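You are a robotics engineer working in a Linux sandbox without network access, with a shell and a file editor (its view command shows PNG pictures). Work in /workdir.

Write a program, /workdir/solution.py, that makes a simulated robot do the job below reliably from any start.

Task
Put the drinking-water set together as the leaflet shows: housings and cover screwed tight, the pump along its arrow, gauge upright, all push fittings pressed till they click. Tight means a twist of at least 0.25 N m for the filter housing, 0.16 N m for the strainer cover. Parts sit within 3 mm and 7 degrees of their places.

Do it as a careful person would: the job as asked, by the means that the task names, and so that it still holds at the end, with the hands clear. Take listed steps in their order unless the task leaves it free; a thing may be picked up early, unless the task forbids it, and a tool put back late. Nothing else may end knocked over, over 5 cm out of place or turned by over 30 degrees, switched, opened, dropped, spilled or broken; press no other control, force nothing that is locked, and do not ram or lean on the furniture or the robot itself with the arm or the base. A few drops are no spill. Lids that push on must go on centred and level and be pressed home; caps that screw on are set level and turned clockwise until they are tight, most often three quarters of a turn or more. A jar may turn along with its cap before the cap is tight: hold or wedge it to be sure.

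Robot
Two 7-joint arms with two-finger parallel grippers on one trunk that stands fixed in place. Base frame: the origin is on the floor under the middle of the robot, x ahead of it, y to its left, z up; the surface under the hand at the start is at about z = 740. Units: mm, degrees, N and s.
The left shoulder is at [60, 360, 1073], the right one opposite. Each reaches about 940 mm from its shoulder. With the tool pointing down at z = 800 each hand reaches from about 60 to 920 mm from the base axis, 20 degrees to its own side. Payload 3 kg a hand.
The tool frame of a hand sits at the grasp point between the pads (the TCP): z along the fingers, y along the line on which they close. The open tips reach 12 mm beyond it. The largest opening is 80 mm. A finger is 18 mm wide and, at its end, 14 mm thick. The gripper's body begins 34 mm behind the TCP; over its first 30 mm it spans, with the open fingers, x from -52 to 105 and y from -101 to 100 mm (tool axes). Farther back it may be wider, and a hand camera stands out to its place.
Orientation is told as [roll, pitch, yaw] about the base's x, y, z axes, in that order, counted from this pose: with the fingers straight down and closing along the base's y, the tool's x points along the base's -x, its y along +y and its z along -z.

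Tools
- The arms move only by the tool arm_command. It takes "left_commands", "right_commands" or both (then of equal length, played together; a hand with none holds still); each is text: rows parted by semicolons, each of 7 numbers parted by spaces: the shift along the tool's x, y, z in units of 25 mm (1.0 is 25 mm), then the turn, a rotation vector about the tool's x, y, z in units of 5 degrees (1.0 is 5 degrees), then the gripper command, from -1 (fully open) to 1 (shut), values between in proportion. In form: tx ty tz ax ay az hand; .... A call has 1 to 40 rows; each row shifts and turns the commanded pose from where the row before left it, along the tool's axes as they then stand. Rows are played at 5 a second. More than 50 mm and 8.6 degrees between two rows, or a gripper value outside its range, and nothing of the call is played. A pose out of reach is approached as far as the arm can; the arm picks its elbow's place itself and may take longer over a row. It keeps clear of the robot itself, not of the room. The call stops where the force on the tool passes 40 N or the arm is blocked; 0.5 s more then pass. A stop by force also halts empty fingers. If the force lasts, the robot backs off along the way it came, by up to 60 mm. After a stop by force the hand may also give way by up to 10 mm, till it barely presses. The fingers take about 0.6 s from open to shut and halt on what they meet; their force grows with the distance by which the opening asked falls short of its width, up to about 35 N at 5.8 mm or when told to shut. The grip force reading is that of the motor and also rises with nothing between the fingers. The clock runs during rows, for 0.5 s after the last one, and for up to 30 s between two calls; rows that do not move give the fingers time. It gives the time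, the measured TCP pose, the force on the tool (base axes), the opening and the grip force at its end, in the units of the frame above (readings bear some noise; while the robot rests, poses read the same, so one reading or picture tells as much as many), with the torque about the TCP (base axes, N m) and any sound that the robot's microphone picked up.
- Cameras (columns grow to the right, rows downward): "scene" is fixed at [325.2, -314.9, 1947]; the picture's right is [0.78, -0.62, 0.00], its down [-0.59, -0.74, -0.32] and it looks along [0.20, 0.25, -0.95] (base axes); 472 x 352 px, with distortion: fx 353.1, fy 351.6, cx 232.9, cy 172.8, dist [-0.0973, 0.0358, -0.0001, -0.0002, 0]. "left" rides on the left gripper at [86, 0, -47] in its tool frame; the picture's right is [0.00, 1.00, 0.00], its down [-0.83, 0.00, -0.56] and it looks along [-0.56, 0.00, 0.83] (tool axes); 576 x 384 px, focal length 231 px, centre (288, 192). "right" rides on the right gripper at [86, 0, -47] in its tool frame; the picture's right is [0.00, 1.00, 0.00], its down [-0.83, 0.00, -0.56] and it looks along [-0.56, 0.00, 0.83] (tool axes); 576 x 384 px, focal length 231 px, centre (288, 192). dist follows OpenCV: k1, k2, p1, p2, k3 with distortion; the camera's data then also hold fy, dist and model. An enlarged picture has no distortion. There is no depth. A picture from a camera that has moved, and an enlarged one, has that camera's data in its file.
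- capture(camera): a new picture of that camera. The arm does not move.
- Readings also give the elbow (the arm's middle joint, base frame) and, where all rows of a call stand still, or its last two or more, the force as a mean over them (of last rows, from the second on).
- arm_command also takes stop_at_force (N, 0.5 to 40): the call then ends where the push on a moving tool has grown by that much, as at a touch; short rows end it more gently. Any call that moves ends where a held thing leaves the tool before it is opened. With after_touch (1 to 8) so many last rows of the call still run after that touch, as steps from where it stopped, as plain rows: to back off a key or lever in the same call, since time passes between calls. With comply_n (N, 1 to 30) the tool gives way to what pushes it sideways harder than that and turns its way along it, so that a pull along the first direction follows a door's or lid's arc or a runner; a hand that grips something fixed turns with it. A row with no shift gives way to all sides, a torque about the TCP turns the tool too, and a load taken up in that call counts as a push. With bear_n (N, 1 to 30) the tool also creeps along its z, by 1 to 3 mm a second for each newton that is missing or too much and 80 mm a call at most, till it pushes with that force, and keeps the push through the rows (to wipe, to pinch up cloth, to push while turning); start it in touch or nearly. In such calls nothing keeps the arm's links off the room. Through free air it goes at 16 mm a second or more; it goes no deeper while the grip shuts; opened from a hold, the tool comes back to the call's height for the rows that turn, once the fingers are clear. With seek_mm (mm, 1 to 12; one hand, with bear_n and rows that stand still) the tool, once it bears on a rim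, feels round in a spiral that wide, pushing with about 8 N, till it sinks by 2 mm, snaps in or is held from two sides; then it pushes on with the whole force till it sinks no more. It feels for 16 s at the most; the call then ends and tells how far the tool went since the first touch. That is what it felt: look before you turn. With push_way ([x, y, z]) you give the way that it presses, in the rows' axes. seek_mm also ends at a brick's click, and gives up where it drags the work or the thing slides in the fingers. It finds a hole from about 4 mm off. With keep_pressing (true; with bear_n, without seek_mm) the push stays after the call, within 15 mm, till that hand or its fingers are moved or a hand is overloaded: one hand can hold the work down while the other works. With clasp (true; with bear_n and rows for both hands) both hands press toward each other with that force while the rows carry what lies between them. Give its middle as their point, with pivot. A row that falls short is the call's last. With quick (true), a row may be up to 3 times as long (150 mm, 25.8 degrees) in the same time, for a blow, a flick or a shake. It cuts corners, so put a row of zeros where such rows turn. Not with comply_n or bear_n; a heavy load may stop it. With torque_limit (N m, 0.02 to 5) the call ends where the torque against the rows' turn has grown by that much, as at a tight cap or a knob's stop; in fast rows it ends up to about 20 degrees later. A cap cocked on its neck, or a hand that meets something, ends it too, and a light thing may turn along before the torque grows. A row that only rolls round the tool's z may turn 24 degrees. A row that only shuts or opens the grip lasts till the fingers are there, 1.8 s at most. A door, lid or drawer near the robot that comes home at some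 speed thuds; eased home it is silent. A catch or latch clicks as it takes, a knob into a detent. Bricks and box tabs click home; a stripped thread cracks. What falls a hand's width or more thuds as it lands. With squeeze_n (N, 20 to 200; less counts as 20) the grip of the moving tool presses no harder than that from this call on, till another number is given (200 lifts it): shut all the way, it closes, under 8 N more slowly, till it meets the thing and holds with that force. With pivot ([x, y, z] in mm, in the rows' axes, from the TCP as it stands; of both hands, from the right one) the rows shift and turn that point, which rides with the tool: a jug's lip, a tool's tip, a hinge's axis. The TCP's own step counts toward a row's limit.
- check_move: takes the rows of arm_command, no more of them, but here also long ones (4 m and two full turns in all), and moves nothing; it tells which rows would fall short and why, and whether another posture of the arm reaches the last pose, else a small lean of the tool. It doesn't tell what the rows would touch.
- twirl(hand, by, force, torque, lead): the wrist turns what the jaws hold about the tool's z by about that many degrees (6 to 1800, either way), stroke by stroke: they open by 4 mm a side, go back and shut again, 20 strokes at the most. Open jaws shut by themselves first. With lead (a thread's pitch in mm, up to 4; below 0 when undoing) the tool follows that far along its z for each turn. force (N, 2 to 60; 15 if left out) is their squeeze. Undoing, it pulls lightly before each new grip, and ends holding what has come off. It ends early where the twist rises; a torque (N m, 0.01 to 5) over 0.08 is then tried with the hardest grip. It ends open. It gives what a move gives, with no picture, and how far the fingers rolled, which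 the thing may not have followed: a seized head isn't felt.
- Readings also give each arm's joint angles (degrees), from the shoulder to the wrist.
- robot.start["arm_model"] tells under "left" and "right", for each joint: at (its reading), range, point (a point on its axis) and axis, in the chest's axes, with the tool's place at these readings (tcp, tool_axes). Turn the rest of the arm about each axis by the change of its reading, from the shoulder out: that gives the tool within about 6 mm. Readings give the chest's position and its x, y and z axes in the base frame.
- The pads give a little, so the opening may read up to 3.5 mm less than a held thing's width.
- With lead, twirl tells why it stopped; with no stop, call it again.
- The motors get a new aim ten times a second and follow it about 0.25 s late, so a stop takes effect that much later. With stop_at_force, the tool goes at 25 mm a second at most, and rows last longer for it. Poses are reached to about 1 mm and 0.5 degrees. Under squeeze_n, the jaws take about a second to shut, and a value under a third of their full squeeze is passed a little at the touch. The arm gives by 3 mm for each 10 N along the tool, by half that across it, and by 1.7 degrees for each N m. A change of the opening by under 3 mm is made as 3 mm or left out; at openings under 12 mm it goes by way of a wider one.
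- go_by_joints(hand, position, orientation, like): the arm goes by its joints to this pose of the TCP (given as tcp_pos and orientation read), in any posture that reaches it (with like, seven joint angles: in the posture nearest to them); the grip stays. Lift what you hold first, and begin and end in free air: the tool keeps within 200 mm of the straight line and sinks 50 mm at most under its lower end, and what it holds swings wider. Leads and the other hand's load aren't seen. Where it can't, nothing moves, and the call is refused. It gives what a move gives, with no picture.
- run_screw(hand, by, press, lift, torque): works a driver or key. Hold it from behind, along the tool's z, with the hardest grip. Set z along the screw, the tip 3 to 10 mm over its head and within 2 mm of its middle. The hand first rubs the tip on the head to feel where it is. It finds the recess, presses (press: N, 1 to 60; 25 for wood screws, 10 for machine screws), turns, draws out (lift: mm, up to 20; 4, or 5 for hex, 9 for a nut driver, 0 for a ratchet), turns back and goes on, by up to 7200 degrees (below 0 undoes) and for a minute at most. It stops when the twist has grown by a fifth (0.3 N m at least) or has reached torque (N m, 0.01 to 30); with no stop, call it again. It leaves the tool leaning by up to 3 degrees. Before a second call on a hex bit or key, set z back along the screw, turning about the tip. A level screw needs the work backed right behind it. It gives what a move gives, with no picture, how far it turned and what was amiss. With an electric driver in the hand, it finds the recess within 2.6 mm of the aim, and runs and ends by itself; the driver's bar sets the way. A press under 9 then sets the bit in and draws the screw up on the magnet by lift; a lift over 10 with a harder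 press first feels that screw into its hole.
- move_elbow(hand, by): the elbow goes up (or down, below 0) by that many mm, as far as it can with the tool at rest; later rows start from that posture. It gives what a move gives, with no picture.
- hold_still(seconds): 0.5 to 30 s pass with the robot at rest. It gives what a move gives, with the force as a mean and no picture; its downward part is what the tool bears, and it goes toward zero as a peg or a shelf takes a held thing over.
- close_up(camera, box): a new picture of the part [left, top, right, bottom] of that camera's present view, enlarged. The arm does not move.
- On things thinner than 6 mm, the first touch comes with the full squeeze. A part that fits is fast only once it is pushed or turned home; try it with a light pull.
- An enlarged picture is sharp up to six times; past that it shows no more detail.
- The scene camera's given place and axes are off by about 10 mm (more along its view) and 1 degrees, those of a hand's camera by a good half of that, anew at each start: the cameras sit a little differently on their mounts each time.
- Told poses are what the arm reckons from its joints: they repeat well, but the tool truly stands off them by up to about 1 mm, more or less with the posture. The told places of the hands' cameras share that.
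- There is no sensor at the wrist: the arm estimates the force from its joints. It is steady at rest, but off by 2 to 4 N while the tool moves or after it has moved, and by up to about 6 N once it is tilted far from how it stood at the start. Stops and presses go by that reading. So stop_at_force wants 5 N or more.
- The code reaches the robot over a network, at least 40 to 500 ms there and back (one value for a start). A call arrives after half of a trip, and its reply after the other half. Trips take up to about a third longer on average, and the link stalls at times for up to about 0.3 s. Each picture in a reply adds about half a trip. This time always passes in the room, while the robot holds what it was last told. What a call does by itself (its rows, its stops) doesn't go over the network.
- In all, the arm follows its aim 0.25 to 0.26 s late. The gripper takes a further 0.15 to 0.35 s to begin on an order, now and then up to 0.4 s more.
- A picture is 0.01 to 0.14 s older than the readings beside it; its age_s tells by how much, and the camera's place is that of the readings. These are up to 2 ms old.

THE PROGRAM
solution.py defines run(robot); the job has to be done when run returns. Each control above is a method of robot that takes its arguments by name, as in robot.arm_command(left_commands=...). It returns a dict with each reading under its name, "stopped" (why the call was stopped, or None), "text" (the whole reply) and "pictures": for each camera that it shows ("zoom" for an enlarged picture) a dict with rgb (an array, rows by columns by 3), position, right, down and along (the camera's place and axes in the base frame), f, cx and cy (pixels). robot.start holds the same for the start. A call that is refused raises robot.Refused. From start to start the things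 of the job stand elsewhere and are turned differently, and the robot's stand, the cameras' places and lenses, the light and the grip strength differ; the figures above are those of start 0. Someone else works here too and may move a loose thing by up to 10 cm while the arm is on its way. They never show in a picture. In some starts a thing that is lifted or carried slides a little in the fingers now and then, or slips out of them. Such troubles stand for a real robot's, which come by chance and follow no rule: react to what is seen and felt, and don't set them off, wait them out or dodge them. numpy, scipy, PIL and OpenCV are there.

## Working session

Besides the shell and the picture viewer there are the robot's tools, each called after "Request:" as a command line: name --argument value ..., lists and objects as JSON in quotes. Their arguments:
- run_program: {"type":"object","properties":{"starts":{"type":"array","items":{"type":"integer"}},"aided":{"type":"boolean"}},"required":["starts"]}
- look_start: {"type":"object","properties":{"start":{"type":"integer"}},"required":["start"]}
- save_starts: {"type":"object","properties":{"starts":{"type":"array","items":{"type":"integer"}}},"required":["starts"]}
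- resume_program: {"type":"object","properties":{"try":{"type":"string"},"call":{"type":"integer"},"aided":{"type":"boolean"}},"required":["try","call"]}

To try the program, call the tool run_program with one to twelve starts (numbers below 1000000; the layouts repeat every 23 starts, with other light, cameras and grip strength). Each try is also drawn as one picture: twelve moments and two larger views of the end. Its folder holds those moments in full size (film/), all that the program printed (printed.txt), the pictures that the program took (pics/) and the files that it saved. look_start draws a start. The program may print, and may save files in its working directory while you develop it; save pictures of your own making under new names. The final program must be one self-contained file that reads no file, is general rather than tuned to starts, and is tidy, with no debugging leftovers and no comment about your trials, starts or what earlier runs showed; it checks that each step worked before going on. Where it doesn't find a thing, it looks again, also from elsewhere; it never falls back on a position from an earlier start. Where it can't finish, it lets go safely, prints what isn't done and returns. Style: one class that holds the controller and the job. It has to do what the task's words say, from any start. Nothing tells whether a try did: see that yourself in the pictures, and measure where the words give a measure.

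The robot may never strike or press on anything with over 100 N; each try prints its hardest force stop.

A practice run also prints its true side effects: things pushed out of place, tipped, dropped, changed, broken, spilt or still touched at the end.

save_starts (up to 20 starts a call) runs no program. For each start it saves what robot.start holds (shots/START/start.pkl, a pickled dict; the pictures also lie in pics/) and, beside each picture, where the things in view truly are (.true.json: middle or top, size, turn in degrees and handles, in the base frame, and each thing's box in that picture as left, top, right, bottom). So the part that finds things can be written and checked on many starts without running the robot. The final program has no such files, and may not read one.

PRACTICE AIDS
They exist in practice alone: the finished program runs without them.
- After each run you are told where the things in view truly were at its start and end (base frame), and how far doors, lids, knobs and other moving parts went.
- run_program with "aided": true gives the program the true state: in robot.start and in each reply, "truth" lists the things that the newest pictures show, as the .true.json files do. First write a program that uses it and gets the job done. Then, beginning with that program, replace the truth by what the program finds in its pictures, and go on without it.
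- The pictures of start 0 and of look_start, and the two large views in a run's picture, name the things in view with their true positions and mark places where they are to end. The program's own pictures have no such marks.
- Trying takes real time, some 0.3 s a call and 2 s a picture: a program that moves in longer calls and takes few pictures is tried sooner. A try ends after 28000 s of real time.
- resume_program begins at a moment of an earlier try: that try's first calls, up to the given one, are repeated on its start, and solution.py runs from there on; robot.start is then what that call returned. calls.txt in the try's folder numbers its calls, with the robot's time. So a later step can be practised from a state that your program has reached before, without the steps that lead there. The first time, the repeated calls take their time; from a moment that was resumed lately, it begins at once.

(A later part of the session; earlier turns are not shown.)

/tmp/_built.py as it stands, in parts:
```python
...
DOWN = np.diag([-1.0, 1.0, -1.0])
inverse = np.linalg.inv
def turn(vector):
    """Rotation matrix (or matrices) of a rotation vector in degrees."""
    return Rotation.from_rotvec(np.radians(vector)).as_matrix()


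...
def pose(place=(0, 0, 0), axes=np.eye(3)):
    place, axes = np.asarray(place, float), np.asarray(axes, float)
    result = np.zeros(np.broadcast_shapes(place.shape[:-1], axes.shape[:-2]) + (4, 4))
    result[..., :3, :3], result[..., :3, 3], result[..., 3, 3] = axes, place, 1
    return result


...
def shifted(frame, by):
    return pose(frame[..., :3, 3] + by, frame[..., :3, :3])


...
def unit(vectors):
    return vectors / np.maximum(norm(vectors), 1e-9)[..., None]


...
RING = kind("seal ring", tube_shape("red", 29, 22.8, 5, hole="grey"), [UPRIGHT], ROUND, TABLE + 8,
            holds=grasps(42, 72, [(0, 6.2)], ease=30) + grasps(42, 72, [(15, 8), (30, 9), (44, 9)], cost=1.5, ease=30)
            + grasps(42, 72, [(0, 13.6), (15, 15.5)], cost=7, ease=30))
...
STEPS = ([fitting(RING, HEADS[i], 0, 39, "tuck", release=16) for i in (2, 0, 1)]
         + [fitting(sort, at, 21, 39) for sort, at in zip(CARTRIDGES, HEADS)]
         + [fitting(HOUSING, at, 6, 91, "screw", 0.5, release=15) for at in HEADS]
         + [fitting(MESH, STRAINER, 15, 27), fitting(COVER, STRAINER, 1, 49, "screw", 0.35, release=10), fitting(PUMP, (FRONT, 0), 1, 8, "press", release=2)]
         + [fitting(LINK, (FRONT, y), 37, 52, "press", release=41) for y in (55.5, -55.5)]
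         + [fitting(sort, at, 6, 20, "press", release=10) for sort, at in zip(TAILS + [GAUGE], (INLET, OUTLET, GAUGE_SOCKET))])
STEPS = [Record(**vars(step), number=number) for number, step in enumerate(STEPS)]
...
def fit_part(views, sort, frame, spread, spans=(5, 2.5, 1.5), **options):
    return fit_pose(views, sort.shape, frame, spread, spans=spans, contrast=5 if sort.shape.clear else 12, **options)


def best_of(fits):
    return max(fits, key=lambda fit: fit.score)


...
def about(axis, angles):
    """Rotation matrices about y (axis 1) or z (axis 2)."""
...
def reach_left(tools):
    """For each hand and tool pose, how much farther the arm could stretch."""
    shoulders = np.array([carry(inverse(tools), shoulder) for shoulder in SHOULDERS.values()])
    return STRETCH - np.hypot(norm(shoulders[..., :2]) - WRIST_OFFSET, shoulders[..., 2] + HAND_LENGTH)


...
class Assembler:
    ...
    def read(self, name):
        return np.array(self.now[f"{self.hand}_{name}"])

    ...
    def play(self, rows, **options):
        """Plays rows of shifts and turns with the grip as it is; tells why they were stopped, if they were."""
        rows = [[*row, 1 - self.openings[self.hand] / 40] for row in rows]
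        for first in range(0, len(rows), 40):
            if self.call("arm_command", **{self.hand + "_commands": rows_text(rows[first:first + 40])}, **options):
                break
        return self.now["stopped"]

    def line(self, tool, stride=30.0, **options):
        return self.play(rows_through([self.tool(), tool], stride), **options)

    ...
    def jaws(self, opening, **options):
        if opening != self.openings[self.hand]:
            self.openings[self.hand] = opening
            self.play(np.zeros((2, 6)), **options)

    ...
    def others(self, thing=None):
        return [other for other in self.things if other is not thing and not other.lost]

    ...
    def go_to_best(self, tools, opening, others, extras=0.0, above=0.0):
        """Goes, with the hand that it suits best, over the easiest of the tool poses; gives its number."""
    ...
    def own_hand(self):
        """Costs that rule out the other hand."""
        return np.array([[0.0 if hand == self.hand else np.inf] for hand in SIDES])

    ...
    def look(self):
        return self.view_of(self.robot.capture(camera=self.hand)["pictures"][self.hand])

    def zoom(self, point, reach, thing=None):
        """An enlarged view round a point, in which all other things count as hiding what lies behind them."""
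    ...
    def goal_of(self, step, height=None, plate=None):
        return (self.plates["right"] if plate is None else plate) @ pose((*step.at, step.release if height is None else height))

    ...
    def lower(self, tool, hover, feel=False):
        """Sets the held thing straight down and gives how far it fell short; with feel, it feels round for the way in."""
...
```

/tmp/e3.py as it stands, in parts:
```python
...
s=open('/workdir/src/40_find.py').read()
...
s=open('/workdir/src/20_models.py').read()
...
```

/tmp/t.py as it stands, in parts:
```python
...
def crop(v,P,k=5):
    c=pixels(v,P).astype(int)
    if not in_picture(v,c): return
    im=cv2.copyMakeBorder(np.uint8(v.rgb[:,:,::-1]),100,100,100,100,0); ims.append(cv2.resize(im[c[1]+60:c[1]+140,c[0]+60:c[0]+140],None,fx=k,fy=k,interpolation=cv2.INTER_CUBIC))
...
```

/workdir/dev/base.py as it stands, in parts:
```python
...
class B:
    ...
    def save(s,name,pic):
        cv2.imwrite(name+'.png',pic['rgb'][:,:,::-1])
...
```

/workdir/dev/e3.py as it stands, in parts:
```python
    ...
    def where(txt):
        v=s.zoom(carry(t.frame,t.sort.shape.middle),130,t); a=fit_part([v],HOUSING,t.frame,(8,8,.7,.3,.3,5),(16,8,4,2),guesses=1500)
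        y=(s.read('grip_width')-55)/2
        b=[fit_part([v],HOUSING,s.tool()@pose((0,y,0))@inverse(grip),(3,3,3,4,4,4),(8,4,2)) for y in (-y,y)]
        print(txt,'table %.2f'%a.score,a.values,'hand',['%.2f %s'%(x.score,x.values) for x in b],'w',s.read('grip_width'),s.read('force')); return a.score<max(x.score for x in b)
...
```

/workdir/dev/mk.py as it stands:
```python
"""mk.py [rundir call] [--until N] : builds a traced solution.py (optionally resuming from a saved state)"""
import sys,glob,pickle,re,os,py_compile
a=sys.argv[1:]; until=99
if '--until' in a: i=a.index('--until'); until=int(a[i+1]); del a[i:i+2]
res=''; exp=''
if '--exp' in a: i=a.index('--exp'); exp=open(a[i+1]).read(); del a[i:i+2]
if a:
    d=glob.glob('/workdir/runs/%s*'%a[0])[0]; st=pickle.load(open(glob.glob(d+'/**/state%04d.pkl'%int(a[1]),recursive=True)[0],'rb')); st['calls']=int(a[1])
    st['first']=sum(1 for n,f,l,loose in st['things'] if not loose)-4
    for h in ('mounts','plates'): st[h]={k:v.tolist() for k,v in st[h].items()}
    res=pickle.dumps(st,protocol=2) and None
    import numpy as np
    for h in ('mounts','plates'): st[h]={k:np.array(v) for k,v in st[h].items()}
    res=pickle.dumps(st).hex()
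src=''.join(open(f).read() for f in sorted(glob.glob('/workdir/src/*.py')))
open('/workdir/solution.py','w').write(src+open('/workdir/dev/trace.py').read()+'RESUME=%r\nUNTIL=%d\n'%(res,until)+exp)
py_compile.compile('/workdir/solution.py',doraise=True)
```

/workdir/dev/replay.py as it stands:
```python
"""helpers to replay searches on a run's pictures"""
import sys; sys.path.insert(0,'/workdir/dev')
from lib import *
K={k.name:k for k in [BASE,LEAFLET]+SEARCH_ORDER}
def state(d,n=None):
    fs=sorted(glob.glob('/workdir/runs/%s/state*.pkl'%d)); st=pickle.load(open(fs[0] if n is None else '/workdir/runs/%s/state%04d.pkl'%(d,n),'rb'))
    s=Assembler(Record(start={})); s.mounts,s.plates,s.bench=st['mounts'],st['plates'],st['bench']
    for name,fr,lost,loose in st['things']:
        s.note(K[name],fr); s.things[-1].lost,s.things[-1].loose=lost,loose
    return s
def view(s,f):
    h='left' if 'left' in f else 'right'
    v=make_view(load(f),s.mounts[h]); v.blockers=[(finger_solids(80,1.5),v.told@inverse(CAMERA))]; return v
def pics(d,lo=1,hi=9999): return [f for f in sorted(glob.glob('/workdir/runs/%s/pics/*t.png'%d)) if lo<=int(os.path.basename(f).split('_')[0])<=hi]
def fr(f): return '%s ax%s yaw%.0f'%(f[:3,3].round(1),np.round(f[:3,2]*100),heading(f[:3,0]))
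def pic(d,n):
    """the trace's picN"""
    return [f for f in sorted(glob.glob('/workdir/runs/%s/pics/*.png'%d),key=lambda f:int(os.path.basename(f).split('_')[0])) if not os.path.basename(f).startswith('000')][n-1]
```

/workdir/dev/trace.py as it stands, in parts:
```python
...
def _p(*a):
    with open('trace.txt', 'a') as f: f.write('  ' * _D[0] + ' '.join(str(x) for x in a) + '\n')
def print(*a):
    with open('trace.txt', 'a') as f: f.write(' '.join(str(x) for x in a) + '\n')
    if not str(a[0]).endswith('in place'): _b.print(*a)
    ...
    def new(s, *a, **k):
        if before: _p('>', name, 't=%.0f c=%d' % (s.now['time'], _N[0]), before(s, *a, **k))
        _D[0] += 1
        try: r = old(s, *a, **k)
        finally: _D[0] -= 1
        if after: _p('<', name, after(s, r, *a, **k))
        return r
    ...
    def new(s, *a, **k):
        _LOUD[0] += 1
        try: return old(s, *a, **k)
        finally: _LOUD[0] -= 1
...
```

```bash
cd /workdir; cat src/00_head.py src/20_models.py
```

```text
"""Puts the drinking-water set together as its leaflet shows.

Parts are found and measured by fitting their shapes to the hand cameras' pictures. A small planner
picks grasps, and regrasps on the table, that the arms reach without touching anything else.
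Units are mm, degrees and N; poses are 4 x 4 matrices in the base frame.
"""
from itertools import islice
from types import SimpleNamespace as Record

import cv2
import numpy as np
from scipy.optimize import least_squares
from scipy.spatial.transform import Rotation

# ---------------------------------------------------------------- the set

TABLE = 740.0
PLATE_TOP = TABLE + 23
BACK, FRONT = 42.0, -45.0
HEADS = [(BACK, 88.0), (BACK, 0.0), (BACK, -88.0)]
STRAINER, GAUGE_SOCKET, INLET, OUTLET = (FRONT, 137.0), (FRONT, -140.0), (BACK, 152.0), (BACK, -152.0)
RISERS = [(FRONT, 83.0), (FRONT, -83.0)]
THREAD_PITCH, RING_SQUASHED = 3.0, 35.5


def arrow(x, half, neck, barb, shaft, height):
    """A red arrow that points along -y."""
    side = [(x + barb, -neck), (x + shaft, -neck), (x + shaft, half)]
    return patch("red", [(x, -half)] + side + [(2 * x - u, v) for u, v in side[::-1]], height)


def plate_shape():
    """The base plate: origin in the middle of its top, x away from the robot."""
    solids = [block("white", (-84.5, 84.5), (-179.3, 179.3), (-23, 0))]
    marks = []
    for at in HEADS:
        solids += [rod("white", 21, 0, 21, at), rod("white", 5, 21, 36, at, rims=()),
                   rod("white", 5, 36, 39, at, taper=3, rims=(1,))]
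    solids += [rod("white", 13.9, 0, 12.6, STRAINER), rod("white", 8, 12.6, 24, STRAINER, rims=()),
               rod("white", 8, 24, 27, STRAINER, taper=6.2, rims=(1,))]
    for at, height in ((INLET, 20), (OUTLET, 20), (GAUGE_SOCKET, 20), (RISERS[0], 50), (RISERS[1], 50)):
        solids.append(rod("grey", 8.8, 0, height, at))
        marks.append(spot("black", 4.8, (*at, height)))
    for side in (-1, 1):
        solids += [block("grey", sorted((FRONT + side * 23, FRONT + side * 26)), (-47, 47), (0, 8)),
                   block("grey", (FRONT - 23, FRONT + 23), sorted((side * 44, side * 47)), (0, 8))]
    return shape(solids, marks, 3.0)


def tube_shape(colour, radius, bore, height, side=None, hole="black"):
    solids = [rod(side or colour, radius, 0, height)]
    marks = [spot(colour, radius, (0, 0, height)), spot(colour, radius, (0, 0, 0), -1)] if side else []
    return shape(solids, marks + [spot(hole, bore, (0, 0, height)), spot(hole, bore, (0, 0, 0), -1)])


def cup_shape(radius, bore, height):
    return shape([rod("clear", radius, 0, height - 2.3), rod("clear", radius, height - 2.3, height, taper=radius - 3.6, rims=(1,)),
                  rod("clear", bore, 0, height - 4.9)], clear=True)


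def stem(at=(0, 0)):
    return [rod("white", 3.3, 0, 2.2, at, taper=4.6), rod("white", 4.6, 2.2, 14, at, rims=(1,))]


def pump_shape():
    solids = [block("black", (-22, 22), (-43, 43), (0, 4)), block("black", (-17.5, 17.5), (10, 42), (4, 30)),
              rod("grey", 13, -40, 10, (0, 19.5), axis=1), block("black", (-11, 11), (-40, 40), (29, 36))]
    solids += [rod("grey", 9, 36, 50, (0, y)) for y in (-28, 28)]
    marks = [spot("black", 4.9, (0, y, 50)) for y in (-28, 28)]
    marks += [patch("white", [(-9.3, -17.3), (9.3, -17.3), (9.3, 17.3), (-9.3, 17.3)], 36), arrow(0, 15.4, 1.8, 8.1, 2.5, 36)]
    return shape(solids, marks)


def link_shape():
    solids = [rod("blue", 5, -13.4, 13.4, (0, 30), axis=1, rims=())]
    for side in (-1, 1):
        at = (0, side * 27.5)
        solids += stem(at) + [rod("white", 8, 14, 36.7, at), rod("white", 8, 36.7, 39, at, taper=5.5, rims=(1,)),
                              rod("white", 7.5, *sorted((side * 13.4, side * 27.5)), (0, 30), axis=1, rims=(int(side < 0),))]
    return shape(solids, spacing=1.5)


def tail_shape(colour):
    barbs = [rod(colour, 5.5, z, z + 5, taper=4.4) for z in (32, 37, 42)]
    return shape(stem() + [rod(colour, 9, 14, 28), rod(colour, 4.4, 28, 32, rims=(0,))] + barbs, spacing=1.0)


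def gauge_shape():
    solids = stem() + [rod("grey", 7, 14, 22.5), rod("black", 19, 22.5, 37.5), rod("black", 19, 37.5, 39, taper=17.1, rims=())]
    label = patch("blue", [(-15.2, -4.8), (-10.2, -4.8), (-10.2, 4.8), (-15.2, 4.8)], 39)
    needle = patch("black", [(0.4, 0.4), (-0.4, -0.4), (-11.2, 10.6), (-10.6, 11.2)], 39)
    return shape(solids, [spot("white", 17.1, (0, 0, 39)), spot("black", 2, (0, 0, 39)), label, needle], 1.2)


PLATE = plate_shape()
UPRIGHT, LYING, OVERTURNED = np.eye(3), turn(90 * Y), turn(180 * Y)


def grasps(width, opening, ways, offset=0.0, turns=(0,), roll=0, cost=0.0, ease=10, at=(0, 0, 0)):
    """Tool poses in a part's frame. ways: leans from the part's axis, each with the TCP's height on that axis.

    From leans of 35 degrees on, the TCP stands off the axis, so that the fingertips clear the table when the part lies.
    """
    return [Record(frame=pose(at, turn(spin * Z)) @ pose((-offset * (lean > 35), 0, height), turn(-lean * Y) @ DOWN @ turn((flip + roll) * Z)),
                   width=width, opening=opening, release=min(width + ease, opening), cost=cost)
            for lean, height in ways for spin in turns for flip in (0, 180)]


def kind(name, model, rests, spins=1, level=TABLE, solids=None, holds=(), lays=1, squeeze=200, presses=(), twin=None):
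    """A sort of thing.

    rests: the ways it can lie, the usual one first; lays: how many of them it may be put down in;
    spins: how often it repeats about its z; level: what it is expected on; holds: its grasps;
    presses: the points by which it is pressed home; twin: an axis about which it looks much the same after half a turn.
    Its record also tells, as plain, the share of its edges that has to show for it to count as seen.
    """
    twin = None if twin is None else pose(model.middle, turn(180 * twin)) @ pose(-model.middle)
    return Record(name=name, shape=model, rests=rests, spins=spins, level=level, solids=solids or model.solids,
                  holds=holds, lays=lays, squeeze=squeeze, presses=presses, twin=twin, plain=0.22 if model.clear else 0.3)


ROUND = 24
BASE = kind("base plate", PLATE, [UPRIGHT])
LEAFLET = kind("leaflet", shape([block("paper", (0, 1), (-211, 211), (0, 302))], spacing=6), [turn(30 * Y)],
               solids=[block("paper", (-2, 150), (-216, 216), (-2, 306))])
BOARD = kind("board", shape([block("wood", (-48.5, 48.5), (-101.5, 101.5), (0, 17))], spacing=4), [UPRIGHT], 2)
RACK = kind("rack", shape([block("wood", (-123, 123), ys, (0, 8)) for ys in ((-15, -9), (9, 15))], spacing=4), [UPRIGHT], 2)
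RING = kind("seal ring", tube_shape("red", 29, 22.8, 5, hole="grey"), [UPRIGHT], ROUND, TABLE + 8,
            holds=grasps(42, 72, [(0, 6.2)], ease=30) + grasps(42, 72, [(15, 8), (30, 9), (44, 9)], cost=1.5, ease=30)
            + grasps(42, 72, [(0, 13.6), (15, 15.5)], cost=7, ease=30))
CARTRIDGES = [kind(colour + " cartridge", tube_shape(colour, 17, 5.56, 70, side), [UPRIGHT, LYING], ROUND, squeeze=20,
                   holds=grasps(34, 54, [(0, 55), (15, 55), (30, 55), (45, 54), (58, 52), (90, 35)])
                   + grasps(34, 43, [(0, 60), (20, 62), (45, 60), (90, 35), (125, 16)], 4, cost=2))
              for colour, side in (("white", "pale"), ("black", None), ("orange", None))]
HOUSING = kind("filter housing", cup_shape(27.5, 23, 105), [LYING, UPRIGHT, OVERTURNED], ROUND, lays=2, twin=X,
               holds=grasps(55, 78, [(0, 88), (20, 88), (42, 86), (55, 84), (90, 52)])
               + grasps(55, 66, [(42, 86), (65, 80), (90, 52), (90, 25), (90, 80), (115, 25), (138, 19)], 6, cost=2))
MESH = kind("strainer mesh", tube_shape("black", 11.4, 8.8, 34), [UPRIGHT, LYING], ROUND, squeeze=20,
            holds=grasps(23, 44, [(0, 27), (15, 28), (30, 29), (45, 26), (90, 17)], 5.5)
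            + grasps(23, 31, [(0, 36), (20, 37), (45, 31), (90, 17), (130, 10)], 5.5, cost=2))
COVER = kind("strainer cover", cup_shape(20, 15, 56), [LYING, UPRIGHT, OVERTURNED], ROUND, lays=2, twin=X,
             holds=grasps(40, 62, [(0, 46), (20, 44), (42, 42), (55, 40), (90, 28)])
             + grasps(40, 50, [(42, 42), (65, 36), (90, 28), (115, 20), (138, 14)], 6, cost=2) + grasps(56, 70, [(90, 28)], 13, roll=90, cost=3))
PUMP = kind("pump", pump_shape(), [UPRIGHT, turn(99 * Y), turn(-99 * Y)], presses=[(0, 0, 36)], twin=Z,
            holds=grasps(74, 80, [(0, 49.5)]) + grasps(74, 80, [(15, 51), (30, 52), (48, 52)], 7, (0, 180), cost=0.5)
            + grasps(22, 48, [(0, 42), (15, 43), (30, 44)], turns=(90, -90), cost=2)
            + grasps(18, 40, [(48, 52)], 6, range(0, 181, 30), cost=5, at=(0, -28, 0))
            + grasps(18, 40, [(48, 52)], 6, range(180, 361, 30), cost=5, at=(0, 28, 0)))
LINK = kind("link pipe", link_shape(), [LYING, UPRIGHT, OVERTURNED], 2, presses=[(0, 0, 35), (0, 27.5, 39), (0, -27.5, 39)],
            holds=grasps(71, 80, [(0, 30), (40, 28), (48, 28), (56, 28), (72, 27), (108, 24), (130, 23)], 9) + grasps(71, 80, [(90, 26)], 6)
            + grasps(12, 28, [(90, 30)], 6, roll=90, cost=2) + grasps(12, 28, [(90, 30)], 10, turns=(-35, -18, 18, 35), roll=90, cost=3))
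TAILS = [kind(colour + " hose tail", tail_shape(colour), [LYING, UPRIGHT, OVERTURNED], ROUND, presses=[(0, 0, 47)],
              holds=grasps(18, 40, [(0, 30), (40, 25), (48, 25), (56, 25), (72, 23), (108, 20), (130, 19)], 8) + grasps(18, 40, [(90, 21)], 5)
              + grasps(18, 26, [(45, 25), (90, 21), (130, 19)], 8, cost=2) + grasps(47, 60, [(90, 23.5)], 9, roll=90, cost=3))
         for colour in ("blue", "green")]
GAUGE = kind("gauge", gauge_shape(), [UPRIGHT, OVERTURNED, LYING, turn(55 * Y)], presses=[(0, 0, 39)],
             holds=grasps(38, 58, [(0, 33)], turns=range(0, 180, 15)) + grasps(38, 58, [(18, 34), (34, 35), (50, 35)], turns=range(0, 360, 20), cost=0.3)
             + grasps(38, 58, [(90, 30), (140, 28)], cost=2))


def fitting(sort, at, seat, entry, finish=None, torque=0.0, release=None):
    """A step of the leaflet. Heights of the part's foot over the plate: at home, at first contact, where it is let go and where it lands."""
    release = seat if release is None else release
    return Record(sort=sort, at=at, seat=seat, entry=entry, finish=finish, torque=torque, release=release,
                  landing={"screw": release, "press": release - 1}.get(finish, seat), turns=360 * (release - seat) / THREAD_PITCH)


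STEPS = ([fitting(RING, HEADS[i], 0, 39, "tuck", release=16) for i in (2, 0, 1)]
         + [fitting(sort, at, 21, 39) for sort, at in zip(CARTRIDGES, HEADS)]
         + [fitting(HOUSING, at, 6, 91, "screw", 0.5, release=15) for at in HEADS]
         + [fitting(MESH, STRAINER, 15, 27), fitting(COVER, STRAINER, 1, 49, "screw", 0.35, release=10), fitting(PUMP, (FRONT, 0), 1, 8, "press", release=2)]
         + [fitting(LINK, (FRONT, y), 37, 52, "press", release=41) for y in (55.5, -55.5)]
         + [fitting(sort, at, 6, 20, "press", release=10) for sort, at in zip(TAILS + [GAUGE], (INLET, OUTLET, GAUGE_SOCKET))])
STEPS = [Record(**vars(step), number=number) for number, step in enumerate(STEPS)]


def last_step(sort):
    return [step for step in STEPS if step.sort is sort][-1]


def finger_solids(opening, margin=0.0):
    """The two fingers in the tool's frame."""
    return [block("hand", (-width - margin, width + margin), sorted((side * (opening / 2 + inner - margin), side * (opening / 2 + outer + margin))),
                  (back - margin, front + margin))
            for side in (-1, 1) for width, inner, outer, back, front in ((9, 0, 14, -8, 12), (10, 2, 21, -22, -8), (11, 7, 27, -36, -22))]
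```

```bash
cd /workdir; cat > /tmp/exp1.py <<'EOF'

def _strip(self, thing):
    tool, aside = self.tool(), self.read("grip_width") / 2 - 25
    view = self.zoom(tool[:3, 3], 60, thing)
    guesses = [tool @ pose((0, side * aside, 7), turn(tilt * Y) @ DOWN) for side in (-1, 1) for tilt in range(-45, 46, 15)]
    fit = best_of(fit_part([view], RING, guess, (3, 3, 3, 6, 6, 0.1)) for guess in guesses)
    _p('cling score', fit.score)
    if fit.score < 0.36:
        return False
    grip, slope = inverse(fit.frame) @ tool, np.degrees(np.cross(fit.frame[:3, 2], Z))
    _p('ring in tool', inverse(grip)[:3,3], slope)
    ways = np.array([(yaw, share) for yaw in range(0, 360, 15) for share in (1, 0.7, 0.4)])
    tools = pose(thing.frame[:3, 3] + 12 * Z, about(2, ways[:, 0]) @ turn(np.outer(ways[:, 1], slope)) @ fit.frame[:3, :3]) @ grip
    pulled = tools @ pose(12 * np.sign(inverse(grip)[1, 3]) * Y)
    extras = self.own_hand() + 4 * (1 - ways[:, 1]) + np.where(reach_left(tools) > 0, 0, np.inf)
    number = self.go_to_best(pulled, self.openings[self.hand], self.others(thing), extras, above=45)
    self.lower(tools[number], 35, True)
    _p('lowered', self.tool()[:3,3], self.read('force')); self.look()
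    self.jaws(80.)
    _p('opened', self.tool()[:3,3], self.read('force'), self.read('grip_width')); self.look()
    for k in range(5):
        r=self.line(shifted(self.tool(), (pulled - tools)[number, :3, 3]*0.42), 2, stop_at_force=25)
        _p('pull',k, self.tool()[:3,3], self.read('force'), r); self.look()
        if r: break
    self.line(shifted(self.tool(), 60 * Z), 6); self.look()
    return True

def experiment(s):
    s.hand='left'; s.openings['left']=66.
    th=min([t for t in s.things if t.sort is RING and t.loose],key=lambda t:abs(t.frame[0,3]-655)); st=STEPS[0]
    th.frame=s.goal_of(st,0.)
    print(_strip(s,th))
EOF
python3 dev/mk.py 054_start39 32 --exp /tmp/exp1.py
```

```text
(no output)
```

Request:
resume_program --try "054_start39" --call 56

```text
start 39: the program ran to its end; ended at 144 s after 20 calls; force stops 1, the hardest at 41 N; side effects: wf seal1 is still touched; picture: runs/059_start39/film.png
truly, at the start (base frame, mm): seal ring middle [565.0, 355.0, 750.0], turned -90.0 degrees; white cartridge middle [541.0, 425.0, 775.0], turned -101.0 degrees; seal ring middle [655.0, 355.0, 750.0], turned -90.0 degrees; black cartridge middle [443.0, -27.0, 775.0], turned 78.0 degrees; seal ring middle [745.0, 355.0, 750.0], turned -90.0 degrees; orange cartridge middle [618.0, 190.0, 775.0], turned 137.0 degrees; strainer mesh middle [824.0, 418.0, 757.0], turned -65.0 degrees; filter housing middle [798.0, -320.0, 768.0], turned -67.0 degrees; filter housing middle [924.0, -421.0, 768.0], turned 76.0 degrees; filter housing middle [815.0, 272.0, 768.0], turned -19.0 degrees; strainer cover middle [489.0, 170.0, 760.0], turned -82.0 degrees; water pump middle [407.0, -158.0, 765.0], turned -90.0 degrees; link pipe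 middle [409.0, -374.0, 748.0], turned 103.0 degrees; blue hose tail middle [536.0, -2.0, 749.0], turned -170.0 degrees; link pipe middle [686.0, -395.0, 748.0], turned -18.0 degrees; green hose tail middle [509.0, -292.0, 749.0], turned 25.0 degrees
truly, at the end (base frame, mm): seal ring middle [565.0, 355.0, 750.0], turned -90.0 degrees; white cartridge middle [541.0, 425.0, 775.0], turned -101.0 degrees; seal ring middle [710.0, -141.0, 833.0], turned 63.0 degrees; black cartridge middle [443.0, -27.0, 775.0], turned 78.0 degrees; seal ring middle [745.0, 355.0, 750.0], turned -90.0 degrees; orange cartridge middle [618.0, 190.0, 775.0], turned 137.0 degrees; strainer mesh middle [824.0, 418.0, 757.0], turned -65.0 degrees; filter housing middle [798.0, -320.0, 768.0], turned -67.0 degrees; filter housing middle [924.0, -421.0, 768.0], turned 76.0 degrees; filter housing middle [815.0, 272.0, 768.0], turned -19.0 degrees; strainer cover middle [489.0, 170.0, 760.0], turned -82.0 degrees; water pump middle [407.0, -158.0, 765.0], turned -90.0 degrees; link pipe middle [409.0, -374.0, 748.0], turned 103.0 degrees; blue hose tail middle [536.0, -2.0, 749.0], turned -170.0 degrees; link pipe middle [686.0, -395.0, 748.0], turned -18.0 degrees; green hose tail middle [509.0, -292.0, 749.0], turned 25.0 degrees
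True
cpu 1 calls 52
```

```bash
cd /workdir; cat runs/059*/trace.txt | tail -30; ls runs/059_start39/pics | head -30; cat dev/pm.py
```

```text
cling score 0.6069475267596345
ring in tool [ 1.2 10.9  8.7] [ 2.6 14.4 -0. ]
  . arm_command {'stop_at_force': 7} c=37 t=128.5 tcp [ 715.6 -127.2  792.8] F [-0.1  0.7  2. ] w 65.9 heard None rolled None STOP the force on the tool changed by as much as was 
  . arm_command {'bear_n': 8, 'seek_mm': 4, 'push_way': [-0.12533323356430423, -0.013852084376869987, 0.9920179939510834]} c=38 t=131.6 tcp [ 715.  -126.7  777.6] F [-0.2  1.6  1. ] w 65.9 heard None rolled None STOP it sank and bears again, or is held from two sid
< lower True off [-0.8  0.5 -3.7] F [0.4 0.5 0. ]
lowered [ 715.1 -126.6  779.5] [0.4 0.5 0. ]
opened [ 717.6 -122.4  779.5] [-0.3  9.7  1.3] 78.7
pull 0 [ 717.2 -123.2  779.3] [ 0.8 19.   2.4] None
pull 1 [ 716.9 -123.6  779.2] [ 5.4 24.5  1.7] None
pull 2 [ 717.  -124.1  779.3] [ 2.9 35.   2.9] None
. arm_command {'stop_at_force': 25} c=49 t=141.0 tcp [ 717.6 -122.2  779.1] F [-1.2  3.1 -0.1] w 79.5 heard None rolled None STOP the force on the tool passed its limit at 41 N (
pull 3 [ 717.6 -122.2  779.1] [-1.2  3.1 -0.1] stopped in row 3 (left hand): the force on the tool passed its limit at 41 N (the readings are from after the stop); the commanded pose is now the measured one
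True
cpu 1 calls 52
073_zoom.json
073_zoom.png
081_left.json
081_left.png
083_left.json
083_left.png
086_left.json
086_left.png
088_left.json
088_left.png
090_left.json
090_left.png
092_left.json
092_left.png
095_left.json
095_left.png
import sys; sys.path.insert(0,'/workdir/dev')
from replay import *
d=sys.argv[1]
fs=[pic(d,int(n)) for n in sys.argv[2:]]; print([os.path.basename(f) for f in fs])
mont(fs,3 if len(fs)>4 else 2,'/tmp/m.png',0.8 if len(fs)>4 else 1)
```

```bash
cd /workdir; python3 - <<'EOF'
from PIL import Image
import glob
fs=sorted(glob.glob('runs/059_start39/pics/*_left.png'))
print(fs)
ims=[Image.open(f).crop((120,80,456,384)) for f in fs[-7:]]
W,H=ims[0].size
m=Image.new('RGB',(W*4,H*2))
for i,im in enumerate(ims): m.paste(im,((i%4)*W,(i//4)*H))
m.save('/tmp/m.png')
EOF
```

```text
['runs/059_start39/pics/081_left.png', 'runs/059_start39/pics/083_left.png', 'runs/059_start39/pics/086_left.png', 'runs/059_start39/pics/088_left.png', 'runs/059_start39/pics/090_left.png', 'runs/059_start39/pics/092_left.png', 'runs/059_start39/pics/095_left.png']
```

View /tmp/m.png

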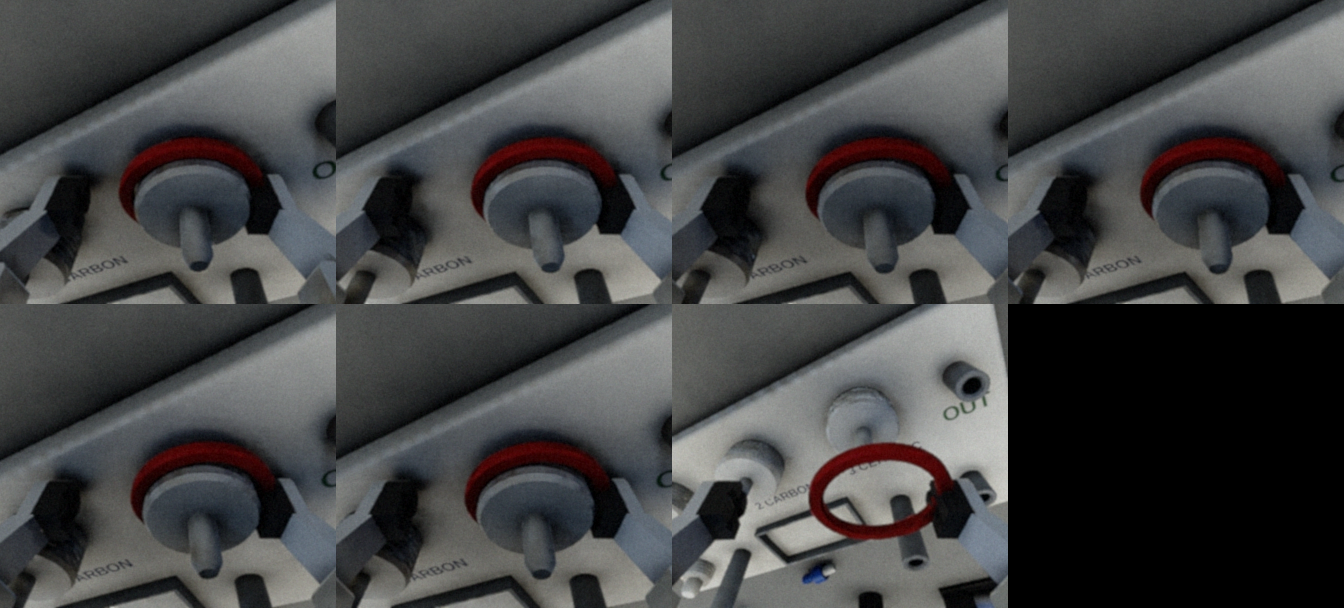

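```bash
cd /workdir; python3 - <<'EOF'
s=open('/tmp/exp1.py').read()
a=s.index("    self.jaws(80.)"); b=s.index("    return True\n\ndef exp")
s=s[:a]+'''    way=unit((pulled - tools)[number, :3, 3]*(1,1,0))
    r=self.line(shifted(self.tool(), 20*way), 1.5, stop_at_force=14)
    _p('pull', self.tool()[:3,3], self.read('force'), r); self.look()
    for k in range(5):
        step=(5*Z+0.5*way)@self.tool()[:3,:3]/25/5
        r=self.play(np.tile([*step,0,0,0],(5,1)))
        _p('lift',k, self.tool()[:3,3], self.read('force'), r); self.look()
        if r: break
    self.line(shifted(self.tool(), 60 * Z), 6); self.look()
'''+s[b:]
open('/tmp/exp1.py','w').write(s)
EOF
python3 dev/mk.py 054_start39 32 --exp /tmp/exp1.py
cat > dev/lm.py <<'EOF'
"""lm.py RUN hand n : montage of the last n plain pictures"""
from PIL import Image
import glob,sys
fs=sorted(glob.glob('/workdir/runs/%s*/pics/*_%s.png'%(sys.argv[1],sys.argv[2])))[-int(sys.argv[3]):]
ims=[Image.open(f).crop((120,80,456,384)) for f in fs]
W,H=ims[0].size
m=Image.new('RGB',(W*4,H*((len(ims)+3)//4)))
for i,im in enumerate(ims): m.paste(im,((i%4)*W,(i//4)*H))
m.save('/tmp/m.png')
EOF
```

```text
(no output)
```

Request:
resume_program --try "054_start39" --call 56

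```text
start 39: the program ran to its end; ended at 148 s after 21 calls; force stops 0; side effects: wf seal1 is still touched; picture: runs/060_start39/film.png
truly, at the start (base frame, mm): seal ring middle [565.0, 355.0, 750.0], turned -90.0 degrees; white cartridge middle [541.0, 425.0, 775.0], turned -101.0 degrees; seal ring middle [655.0, 355.0, 750.0], turned -90.0 degrees; black cartridge middle [443.0, -27.0, 775.0], turned 78.0 degrees; seal ring middle [745.0, 355.0, 750.0], turned -90.0 degrees; orange cartridge middle [618.0, 190.0, 775.0], turned 137.0 degrees; strainer mesh middle [824.0, 418.0, 757.0], turned -65.0 degrees; filter housing middle [798.0, -320.0, 768.0], turned -67.0 degrees; filter housing middle [924.0, -421.0, 768.0], turned 76.0 degrees; filter housing middle [815.0, 272.0, 768.0], turned -19.0 degrees; strainer cover middle [489.0, 170.0, 760.0], turned -82.0 degrees; water pump middle [407.0, -158.0, 765.0], turned -90.0 degrees; link pipe middle [409.0, -374.0, 748.0], turned 103.0 degrees; blue hose tail middle [536.0, -2.0, 749.0], turned -170.0 degrees; link pipe middle [686.0, -395.0, 748.0], turned -18.0 degrees; green hose tail middle [509.0, -292.0, 749.0], turned 25.0 degrees
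truly, at the end (base frame, mm): seal ring middle [565.0, 355.0, 750.0], turned -90.0 degrees; white cartridge middle [541.0, 425.0, 775.0], turned -101.0 degrees; seal ring middle [710.0, -142.0, 860.0], turned 62.0 degrees; black cartridge middle [443.0, -27.0, 775.0], turned 78.0 degrees; seal ring middle [745.0, 355.0, 750.0], turned -90.0 degrees; orange cartridge middle [618.0, 190.0, 775.0], turned 137.0 degrees; strainer mesh middle [824.0, 418.0, 757.0], turned -65.0 degrees; filter housing middle [798.0, -320.0, 768.0], turned -67.0 degrees; filter housing middle [924.0, -421.0, 768.0], turned 76.0 degrees; filter housing middle [815.0, 272.0, 768.0], turned -19.0 degrees; strainer cover middle [489.0, 170.0, 760.0], turned -82.0 degrees; water pump middle [407.0, -158.0, 765.0], turned -90.0 degrees; link pipe middle [409.0, -374.0, 748.0], turned 103.0 degrees; blue hose tail middle [536.0, -2.0, 749.0], turned -170.0 degrees; link pipe middle [686.0, -395.0, 748.0], turned -18.0 degrees; green hose tail middle [509.0, -292.0, 749.0], turned 25.0 degrees
True
cpu 1 calls 53
```

```bash
cd /workdir; cut -c1-200 runs/060*/trace.txt | tail -14; python3 dev/lm.py 060 left 8
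```

```text
ring in tool [ 1.3 10.8  8.7] [ 2.6 14.4 -0. ]
  . arm_command {'stop_at_force': 7} c=36 t=127.2 tcp [ 716.  -127.4  792.7] F [-0.6  0.3  1.4] w 65.9 heard None rolled None STOP the force on the tool changed by as much as was 
  . arm_command {'bear_n': 8, 'seek_mm': 4, 'push_way': [-0.12360147674049271, -0.012123320113989457, 0.99225787981602]} c=37 t=130.4 tcp [ 715.2 -126.5  777.3] F [-1.1  0.3  1.8] w 65.9 heard None ro
< lower True off [-0.6  0.3 -3.4] F [-0.2  0.3  0.2]
lowered [ 715.2 -126.7  779.8] [-0.2  0.3  0.2]
. arm_command {'stop_at_force': 14} c=40 t=134.2 tcp [ 714.7 -128.4  780. ] F [1.1 2.6 1.4] w 65.6 heard None rolled None STOP the force on the tool changed by as much as was 
pull [ 714.7 -128.4  780. ] [1.1 2.6 1.4] stopped in row 9 (left hand): the force on the tool changed by as much as was asked; the commanded pose now lies on the row's line, as far along as the tool g
lift 0 [ 714.5 -128.4  783.7] [ 1.3  3.9 -1.6] None
lift 1 [ 714.2 -128.2  788. ] [ 2.1  3.5 -2.1] None
lift 2 [ 712.9 -131.4  795.2] [0.  0.9 0.7] None
lift 3 [ 713.3 -130.8  800.5] [-0.3 -0.1  1. ] None
lift 4 [ 712.2 -131.4  805.3] [ 0.7  0.1 -1.8] None
True
cpu 1 calls 53
```

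View /tmp/m.png

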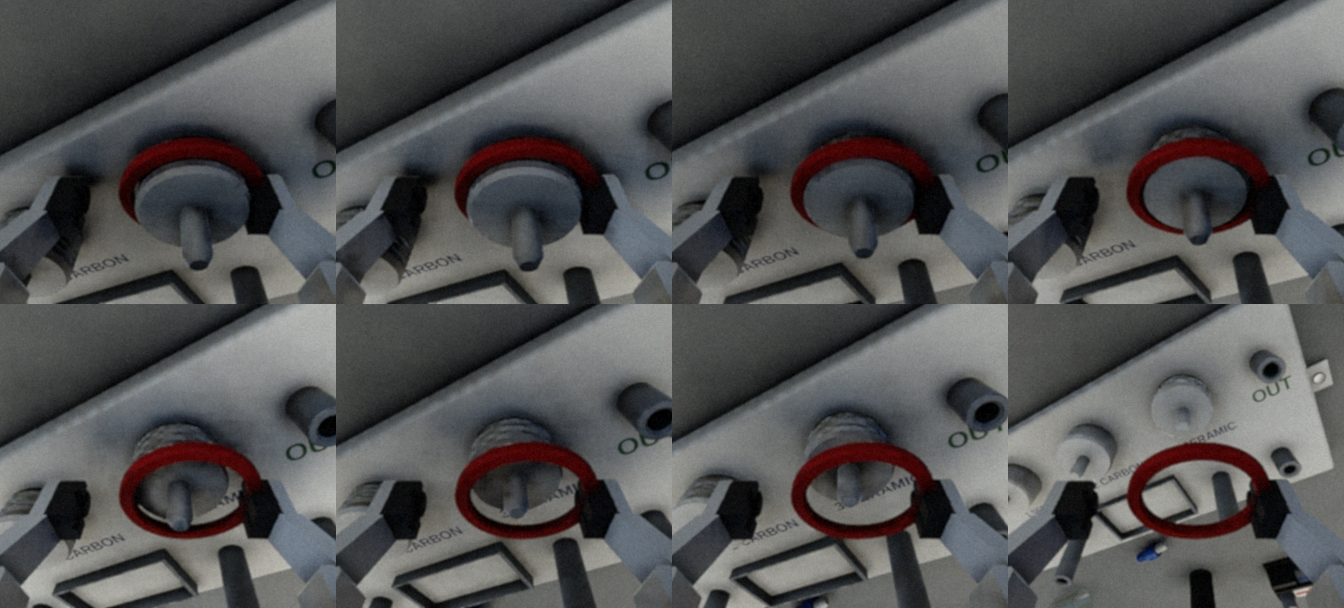

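```bash
cd /workdir; python3 - <<'EOF'
s=open('/tmp/exp1.py').read()
a=s.index("    way=unit("); b=s.index("    return True\n\ndef exp")
s=s[:a]+'''    way=unit((pulled - tools)[number, :3, 3]*(1,1,0))
    own=lambda v: v@self.tool()[:3,:3]
    r=self.play(np.zeros((6,6)), bear_n=25, push_way=own(way).tolist())
    _p('pull', self.tool()[:3,3], self.read('force'), r); self.look()
    for k in range(4):
        r=self.play(np.tile([*own(Z)*0.8/25,0,0,0],(5,1)), bear_n=25, push_way=own(way).tolist())
        _p('lift',k, self.tool()[:3,3], self.read('force'), r); self.look()
        if r: break
    self.line(shifted(self.tool(), 60 * Z), 6); self.look()
'''+s[b:]
open('/tmp/exp1.py','w').write(s)
EOF
python3 dev/mk.py 054_start39 32 --exp /tmp/exp1.py
```

```text
(no output)
```

Request:
resume_program --try "054_start39" --call 56

```text
start 39: the program ran to its end; ended at 147 s after 21 calls; force stops 0; side effects: wf seal1 is still touched; picture: runs/061_start39/film.png
truly, at the start (base frame, mm): seal ring middle [565.0, 355.0, 750.0], turned -90.0 degrees; white cartridge middle [541.0, 425.0, 775.0], turned -101.0 degrees; seal ring middle [655.0, 355.0, 750.0], turned -90.0 degrees; black cartridge middle [443.0, -27.0, 775.0], turned 78.0 degrees; seal ring middle [745.0, 355.0, 750.0], turned -90.0 degrees; orange cartridge middle [618.0, 190.0, 775.0], turned 137.0 degrees; strainer mesh middle [824.0, 418.0, 757.0], turned -65.0 degrees; filter housing middle [798.0, -320.0, 768.0], turned -67.0 degrees; filter housing middle [924.0, -421.0, 768.0], turned 76.0 degrees; filter housing middle [815.0, 272.0, 768.0], turned -19.0 degrees; strainer cover middle [489.0, 170.0, 760.0], turned -82.0 degrees; water pump middle [407.0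, -158.0, 765.0], turned -90.0 degrees; link pipe middle [409.0, -374.0, 748.0], turned 103.0 degrees; blue hose tail middle [536.0, -2.0, 749.0], turned -170.0 degrees; link pipe middle [686.0, -395.0, 748.0], turned -18.0 degrees; green hose tail middle [509.0, -292.0, 749.0], turned 25.0 degrees
truly, at the end (base frame, mm): seal ring middle [565.0, 355.0, 750.0], turned -90.0 degrees; white cartridge middle [541.0, 425.0, 775.0], turned -101.0 degrees; seal ring middle [703.0, -152.0, 849.0], turned 61.0 degrees; black cartridge middle [443.0, -27.0, 775.0], turned 78.0 degrees; seal ring middle [745.0, 355.0, 750.0], turned -90.0 degrees; orange cartridge middle [618.0, 190.0, 775.0], turned 137.0 degrees; strainer mesh middle [824.0, 418.0, 757.0], turned -65.0 degrees; filter housing middle [798.0, -320.0, 768.0], turned -67.0 degrees; filter housing middle [924.0, -421.0, 768.0], turned 76.0 degrees; filter housing middle [815.0, 272.0, 768.0], turned -19.0 degrees; strainer cover middle [489.0, 170.0, 760.0], turned -82.0 degrees; water pump middle [407.0, -158.0, 765.0], turned -90.0 degrees; link pipe middle [409.0, -374.0, 748.0], turned 103.0 degrees; blue hose tail middle [536.0, -2.0, 749.0], turned -170.0 degrees; link pipe middle [686.0, -395.0, 748.0], turned -18.0 degrees; green hose tail middle [509.0, -292.0, 749.0], turned 25.0 degrees
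True
cpu 1 calls 53
```

```bash
cd /workdir; cut -c1-200 runs/061*/trace.txt | tail -14; python3 dev/lm.py 061 left 8
```

```text
< lower True off [-1.   0.3 -2.6] F [ 0.7  0.  -0.5]
lowered [ 714.8 -126.7  780.6] [ 0.7  0.  -0.5]
. arm_command {'bear_n': 25, 'push_way': [0.0032167009069845546, 0.9999938992155473, -0.001361751431325162]} c=42 t=136.0 tcp [ 713.8 -129.9  780.4] F [ 6.1 26.1  2.9] w 62.2 heard None rolled None ST
pull [ 713.8 -129.9  780.4] [ 6.1 26.1  2.9] None
. arm_command {'bear_n': 25, 'push_way': [-0.0019836579602704797, 0.9998973756297638, -0.014188139758525758]} c=44 t=138.0 tcp [ 713.8 -129.8  780.6] F [ 9.2 23.5 -3.3] w 62.6 heard None rolled None S
lift 0 [ 713.8 -129.8  780.6] [ 9.2 23.5 -3.3] None
. arm_command {'bear_n': 25, 'push_way': [-0.0037177606261930996, 0.999933733446548, -0.01089527290039517]} c=46 t=140.0 tcp [ 713.7 -129.8  781.2] F [13.3 20.5 -8.5] w 62.6 heard None rolled None STO
lift 1 [ 713.7 -129.8  781.2] [13.3 20.5 -8.5] None
. arm_command {'bear_n': 25, 'push_way': [-0.001984049399388478, 0.9999206579632433, -0.012439506675752656]} c=48 t=142.0 tcp [ 713.2 -129.6  782.6] F [ 12.3  21.9 -11.7] w 62.6 heard None rolled None
lift 2 [ 713.2 -129.6  782.6] [ 12.3  21.9 -11.7] None
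. arm_command {'bear_n': 25, 'push_way': [-0.003719927541457247, 0.9999134325197283, -0.0126209986015693]} c=50 t=144.1 tcp [ 713.1 -129.3  784.3] F [ 16.7  18.2 -16.6] w 62.7 heard None rolled None S
lift 3 [ 713.1 -129.3  784.3] [ 16.7  18.2 -16.6] None
True
cpu 1 calls 53
```

View /tmp/m.png

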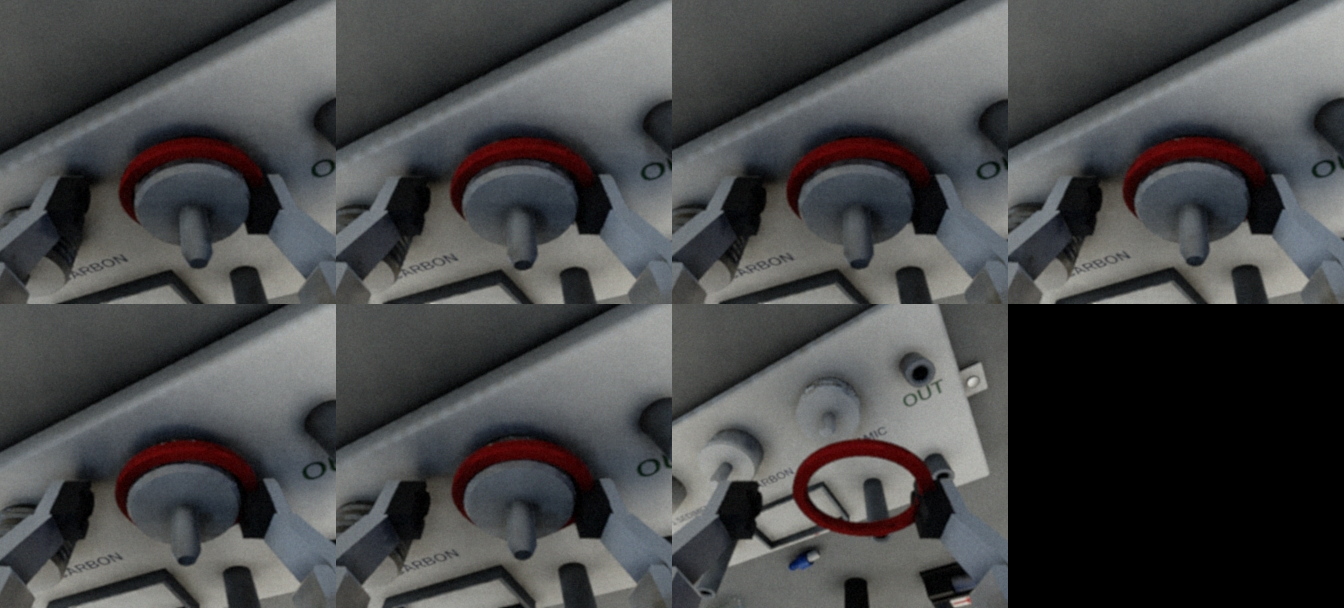

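```bash
cd /workdir; grep -n "mount" runs/054_start39/trace.txt | head -3; awk '/> mount/{c++} c==1' runs/054_start39/trace.txt | cut -c1-220 | head -30; sed -n 30,62p runs/054_start39/calls.txt | cut -c1-200
```

```text
45:> mount t=52 c=32 0 seal ring
79:< mount False
80:> mount t=242 c=127 1 seal ring
> mount t=52 c=32 0 seal ring
  > bring t=52 c=32 seal ring left 15h>15h mode 3 cost 4.3 last True from [655.5 355.2 747.4] ax[ -0.   0. 100.] yaw-21 to [ 712.8 -137.8  778.9] ax[  0.   0. 100.] yaw-15
      fit pic16  score 0.82 n199 [ 0.1  0.1  0.3  0.  -0.1  0. ]
      . arm_command {'squeeze_n': 200} c=44 t=100.9 tcp [656.2 355.7 755.7] F [-0.1  1.1  1.4] w 34.2 heard None rolled None STOP None
    < take True [655.7 355.2 747.6] ax[ -0.   0. 100.] yaw-21 w 34.2
    fit pic17  score 0.47 n179 [-0.2  0.1  0.8  0.1  0.1  0.4]
    fit pic17  score 0.59 n179 [ 0.   0.   1.4  0.2 -2.3  2. ]
    fit pic17 plate score 0.61 n333 [-0.6  0.4  0.2  0.   0.  -0.1]
      . arm_command {'stop_at_force': 7} c=53 t=116.5 tcp [ 710.1 -137.3  793. ] F [ 0.2 -0.9  0.2] w 49.9 heard None rolled None STOP the force on the tool changed by as much as was 
    < lower True off [-1.  -0.1  3.3] F [ 0.2 -0.9  0.2]
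  < bring True
    > tuck t=120 c=56 
      fit pic18  score 0.14 n171 [-1.2  0.   0.1 -0.2 -0.2 -0. ]
      hanging 0.18 high at 98
      fit pic19  score 0.08 n147 [ 0.2 -0.3 -0.8 -0.1  0.1  0. ]
      hanging 0.16 high at -70
      fit pic20  score 0.11 n147 [-0.7  0.   0.2  0.2  0.1  0. ]
      hanging 0.21 high at 56
      fit pic21  score 0.12 n147 [-1.   0.5 -0.6 -0.1 -0.2 -0. ]
      hanging 0.21 high at -115
      fit pic22  score 0.11 n148 [ 1.  -1.3  0.1 -0.3  0.1  0. ]
      hanging 0.18 high at 120
    < tuck False
    > seek t=178 c=91 seal ring
looking for the seal ring
      > look_round t=178 c=91 [ 712.  -137.4  740. ]
      match seal ring None
      match seal ring None
      match seal ring None
      match seal ring None
30 50.5 s capture
31 52.4 s go_by_joints
32 52.6 s capture
33 84.0 s arm_command
34 87.7 s go_by_joints
35 89.5 s arm_command
36 89.7 s close_up
37 91.0 s arm_command
38 91.8 s arm_command
39 92.7 s arm_command
40 93.6 s arm_command
41 95.9 s arm_command
42 97.6 s arm_command
43 99.2 s arm_command
44 100.9 s arm_command
45 102.2 s arm_command
46 103.5 s arm_command
47 107.8 s go_by_joints
48 109.1 s arm_command
49 109.3 s close_up
50 110.5 s arm_command
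51 111.4 s arm_command
52 112.3 s arm_command
53 116.5 s arm_command
54 118.0 s arm_command
55 119.3 s arm_command
56 120.3 s arm_command
57 120.5 s close_up
58 123.4 s go_by_joints
59 125.8 s go_by_joints
60 127.3 s arm_command
61 130.5 s go_by_joints
62 131.6 s arm_command
```

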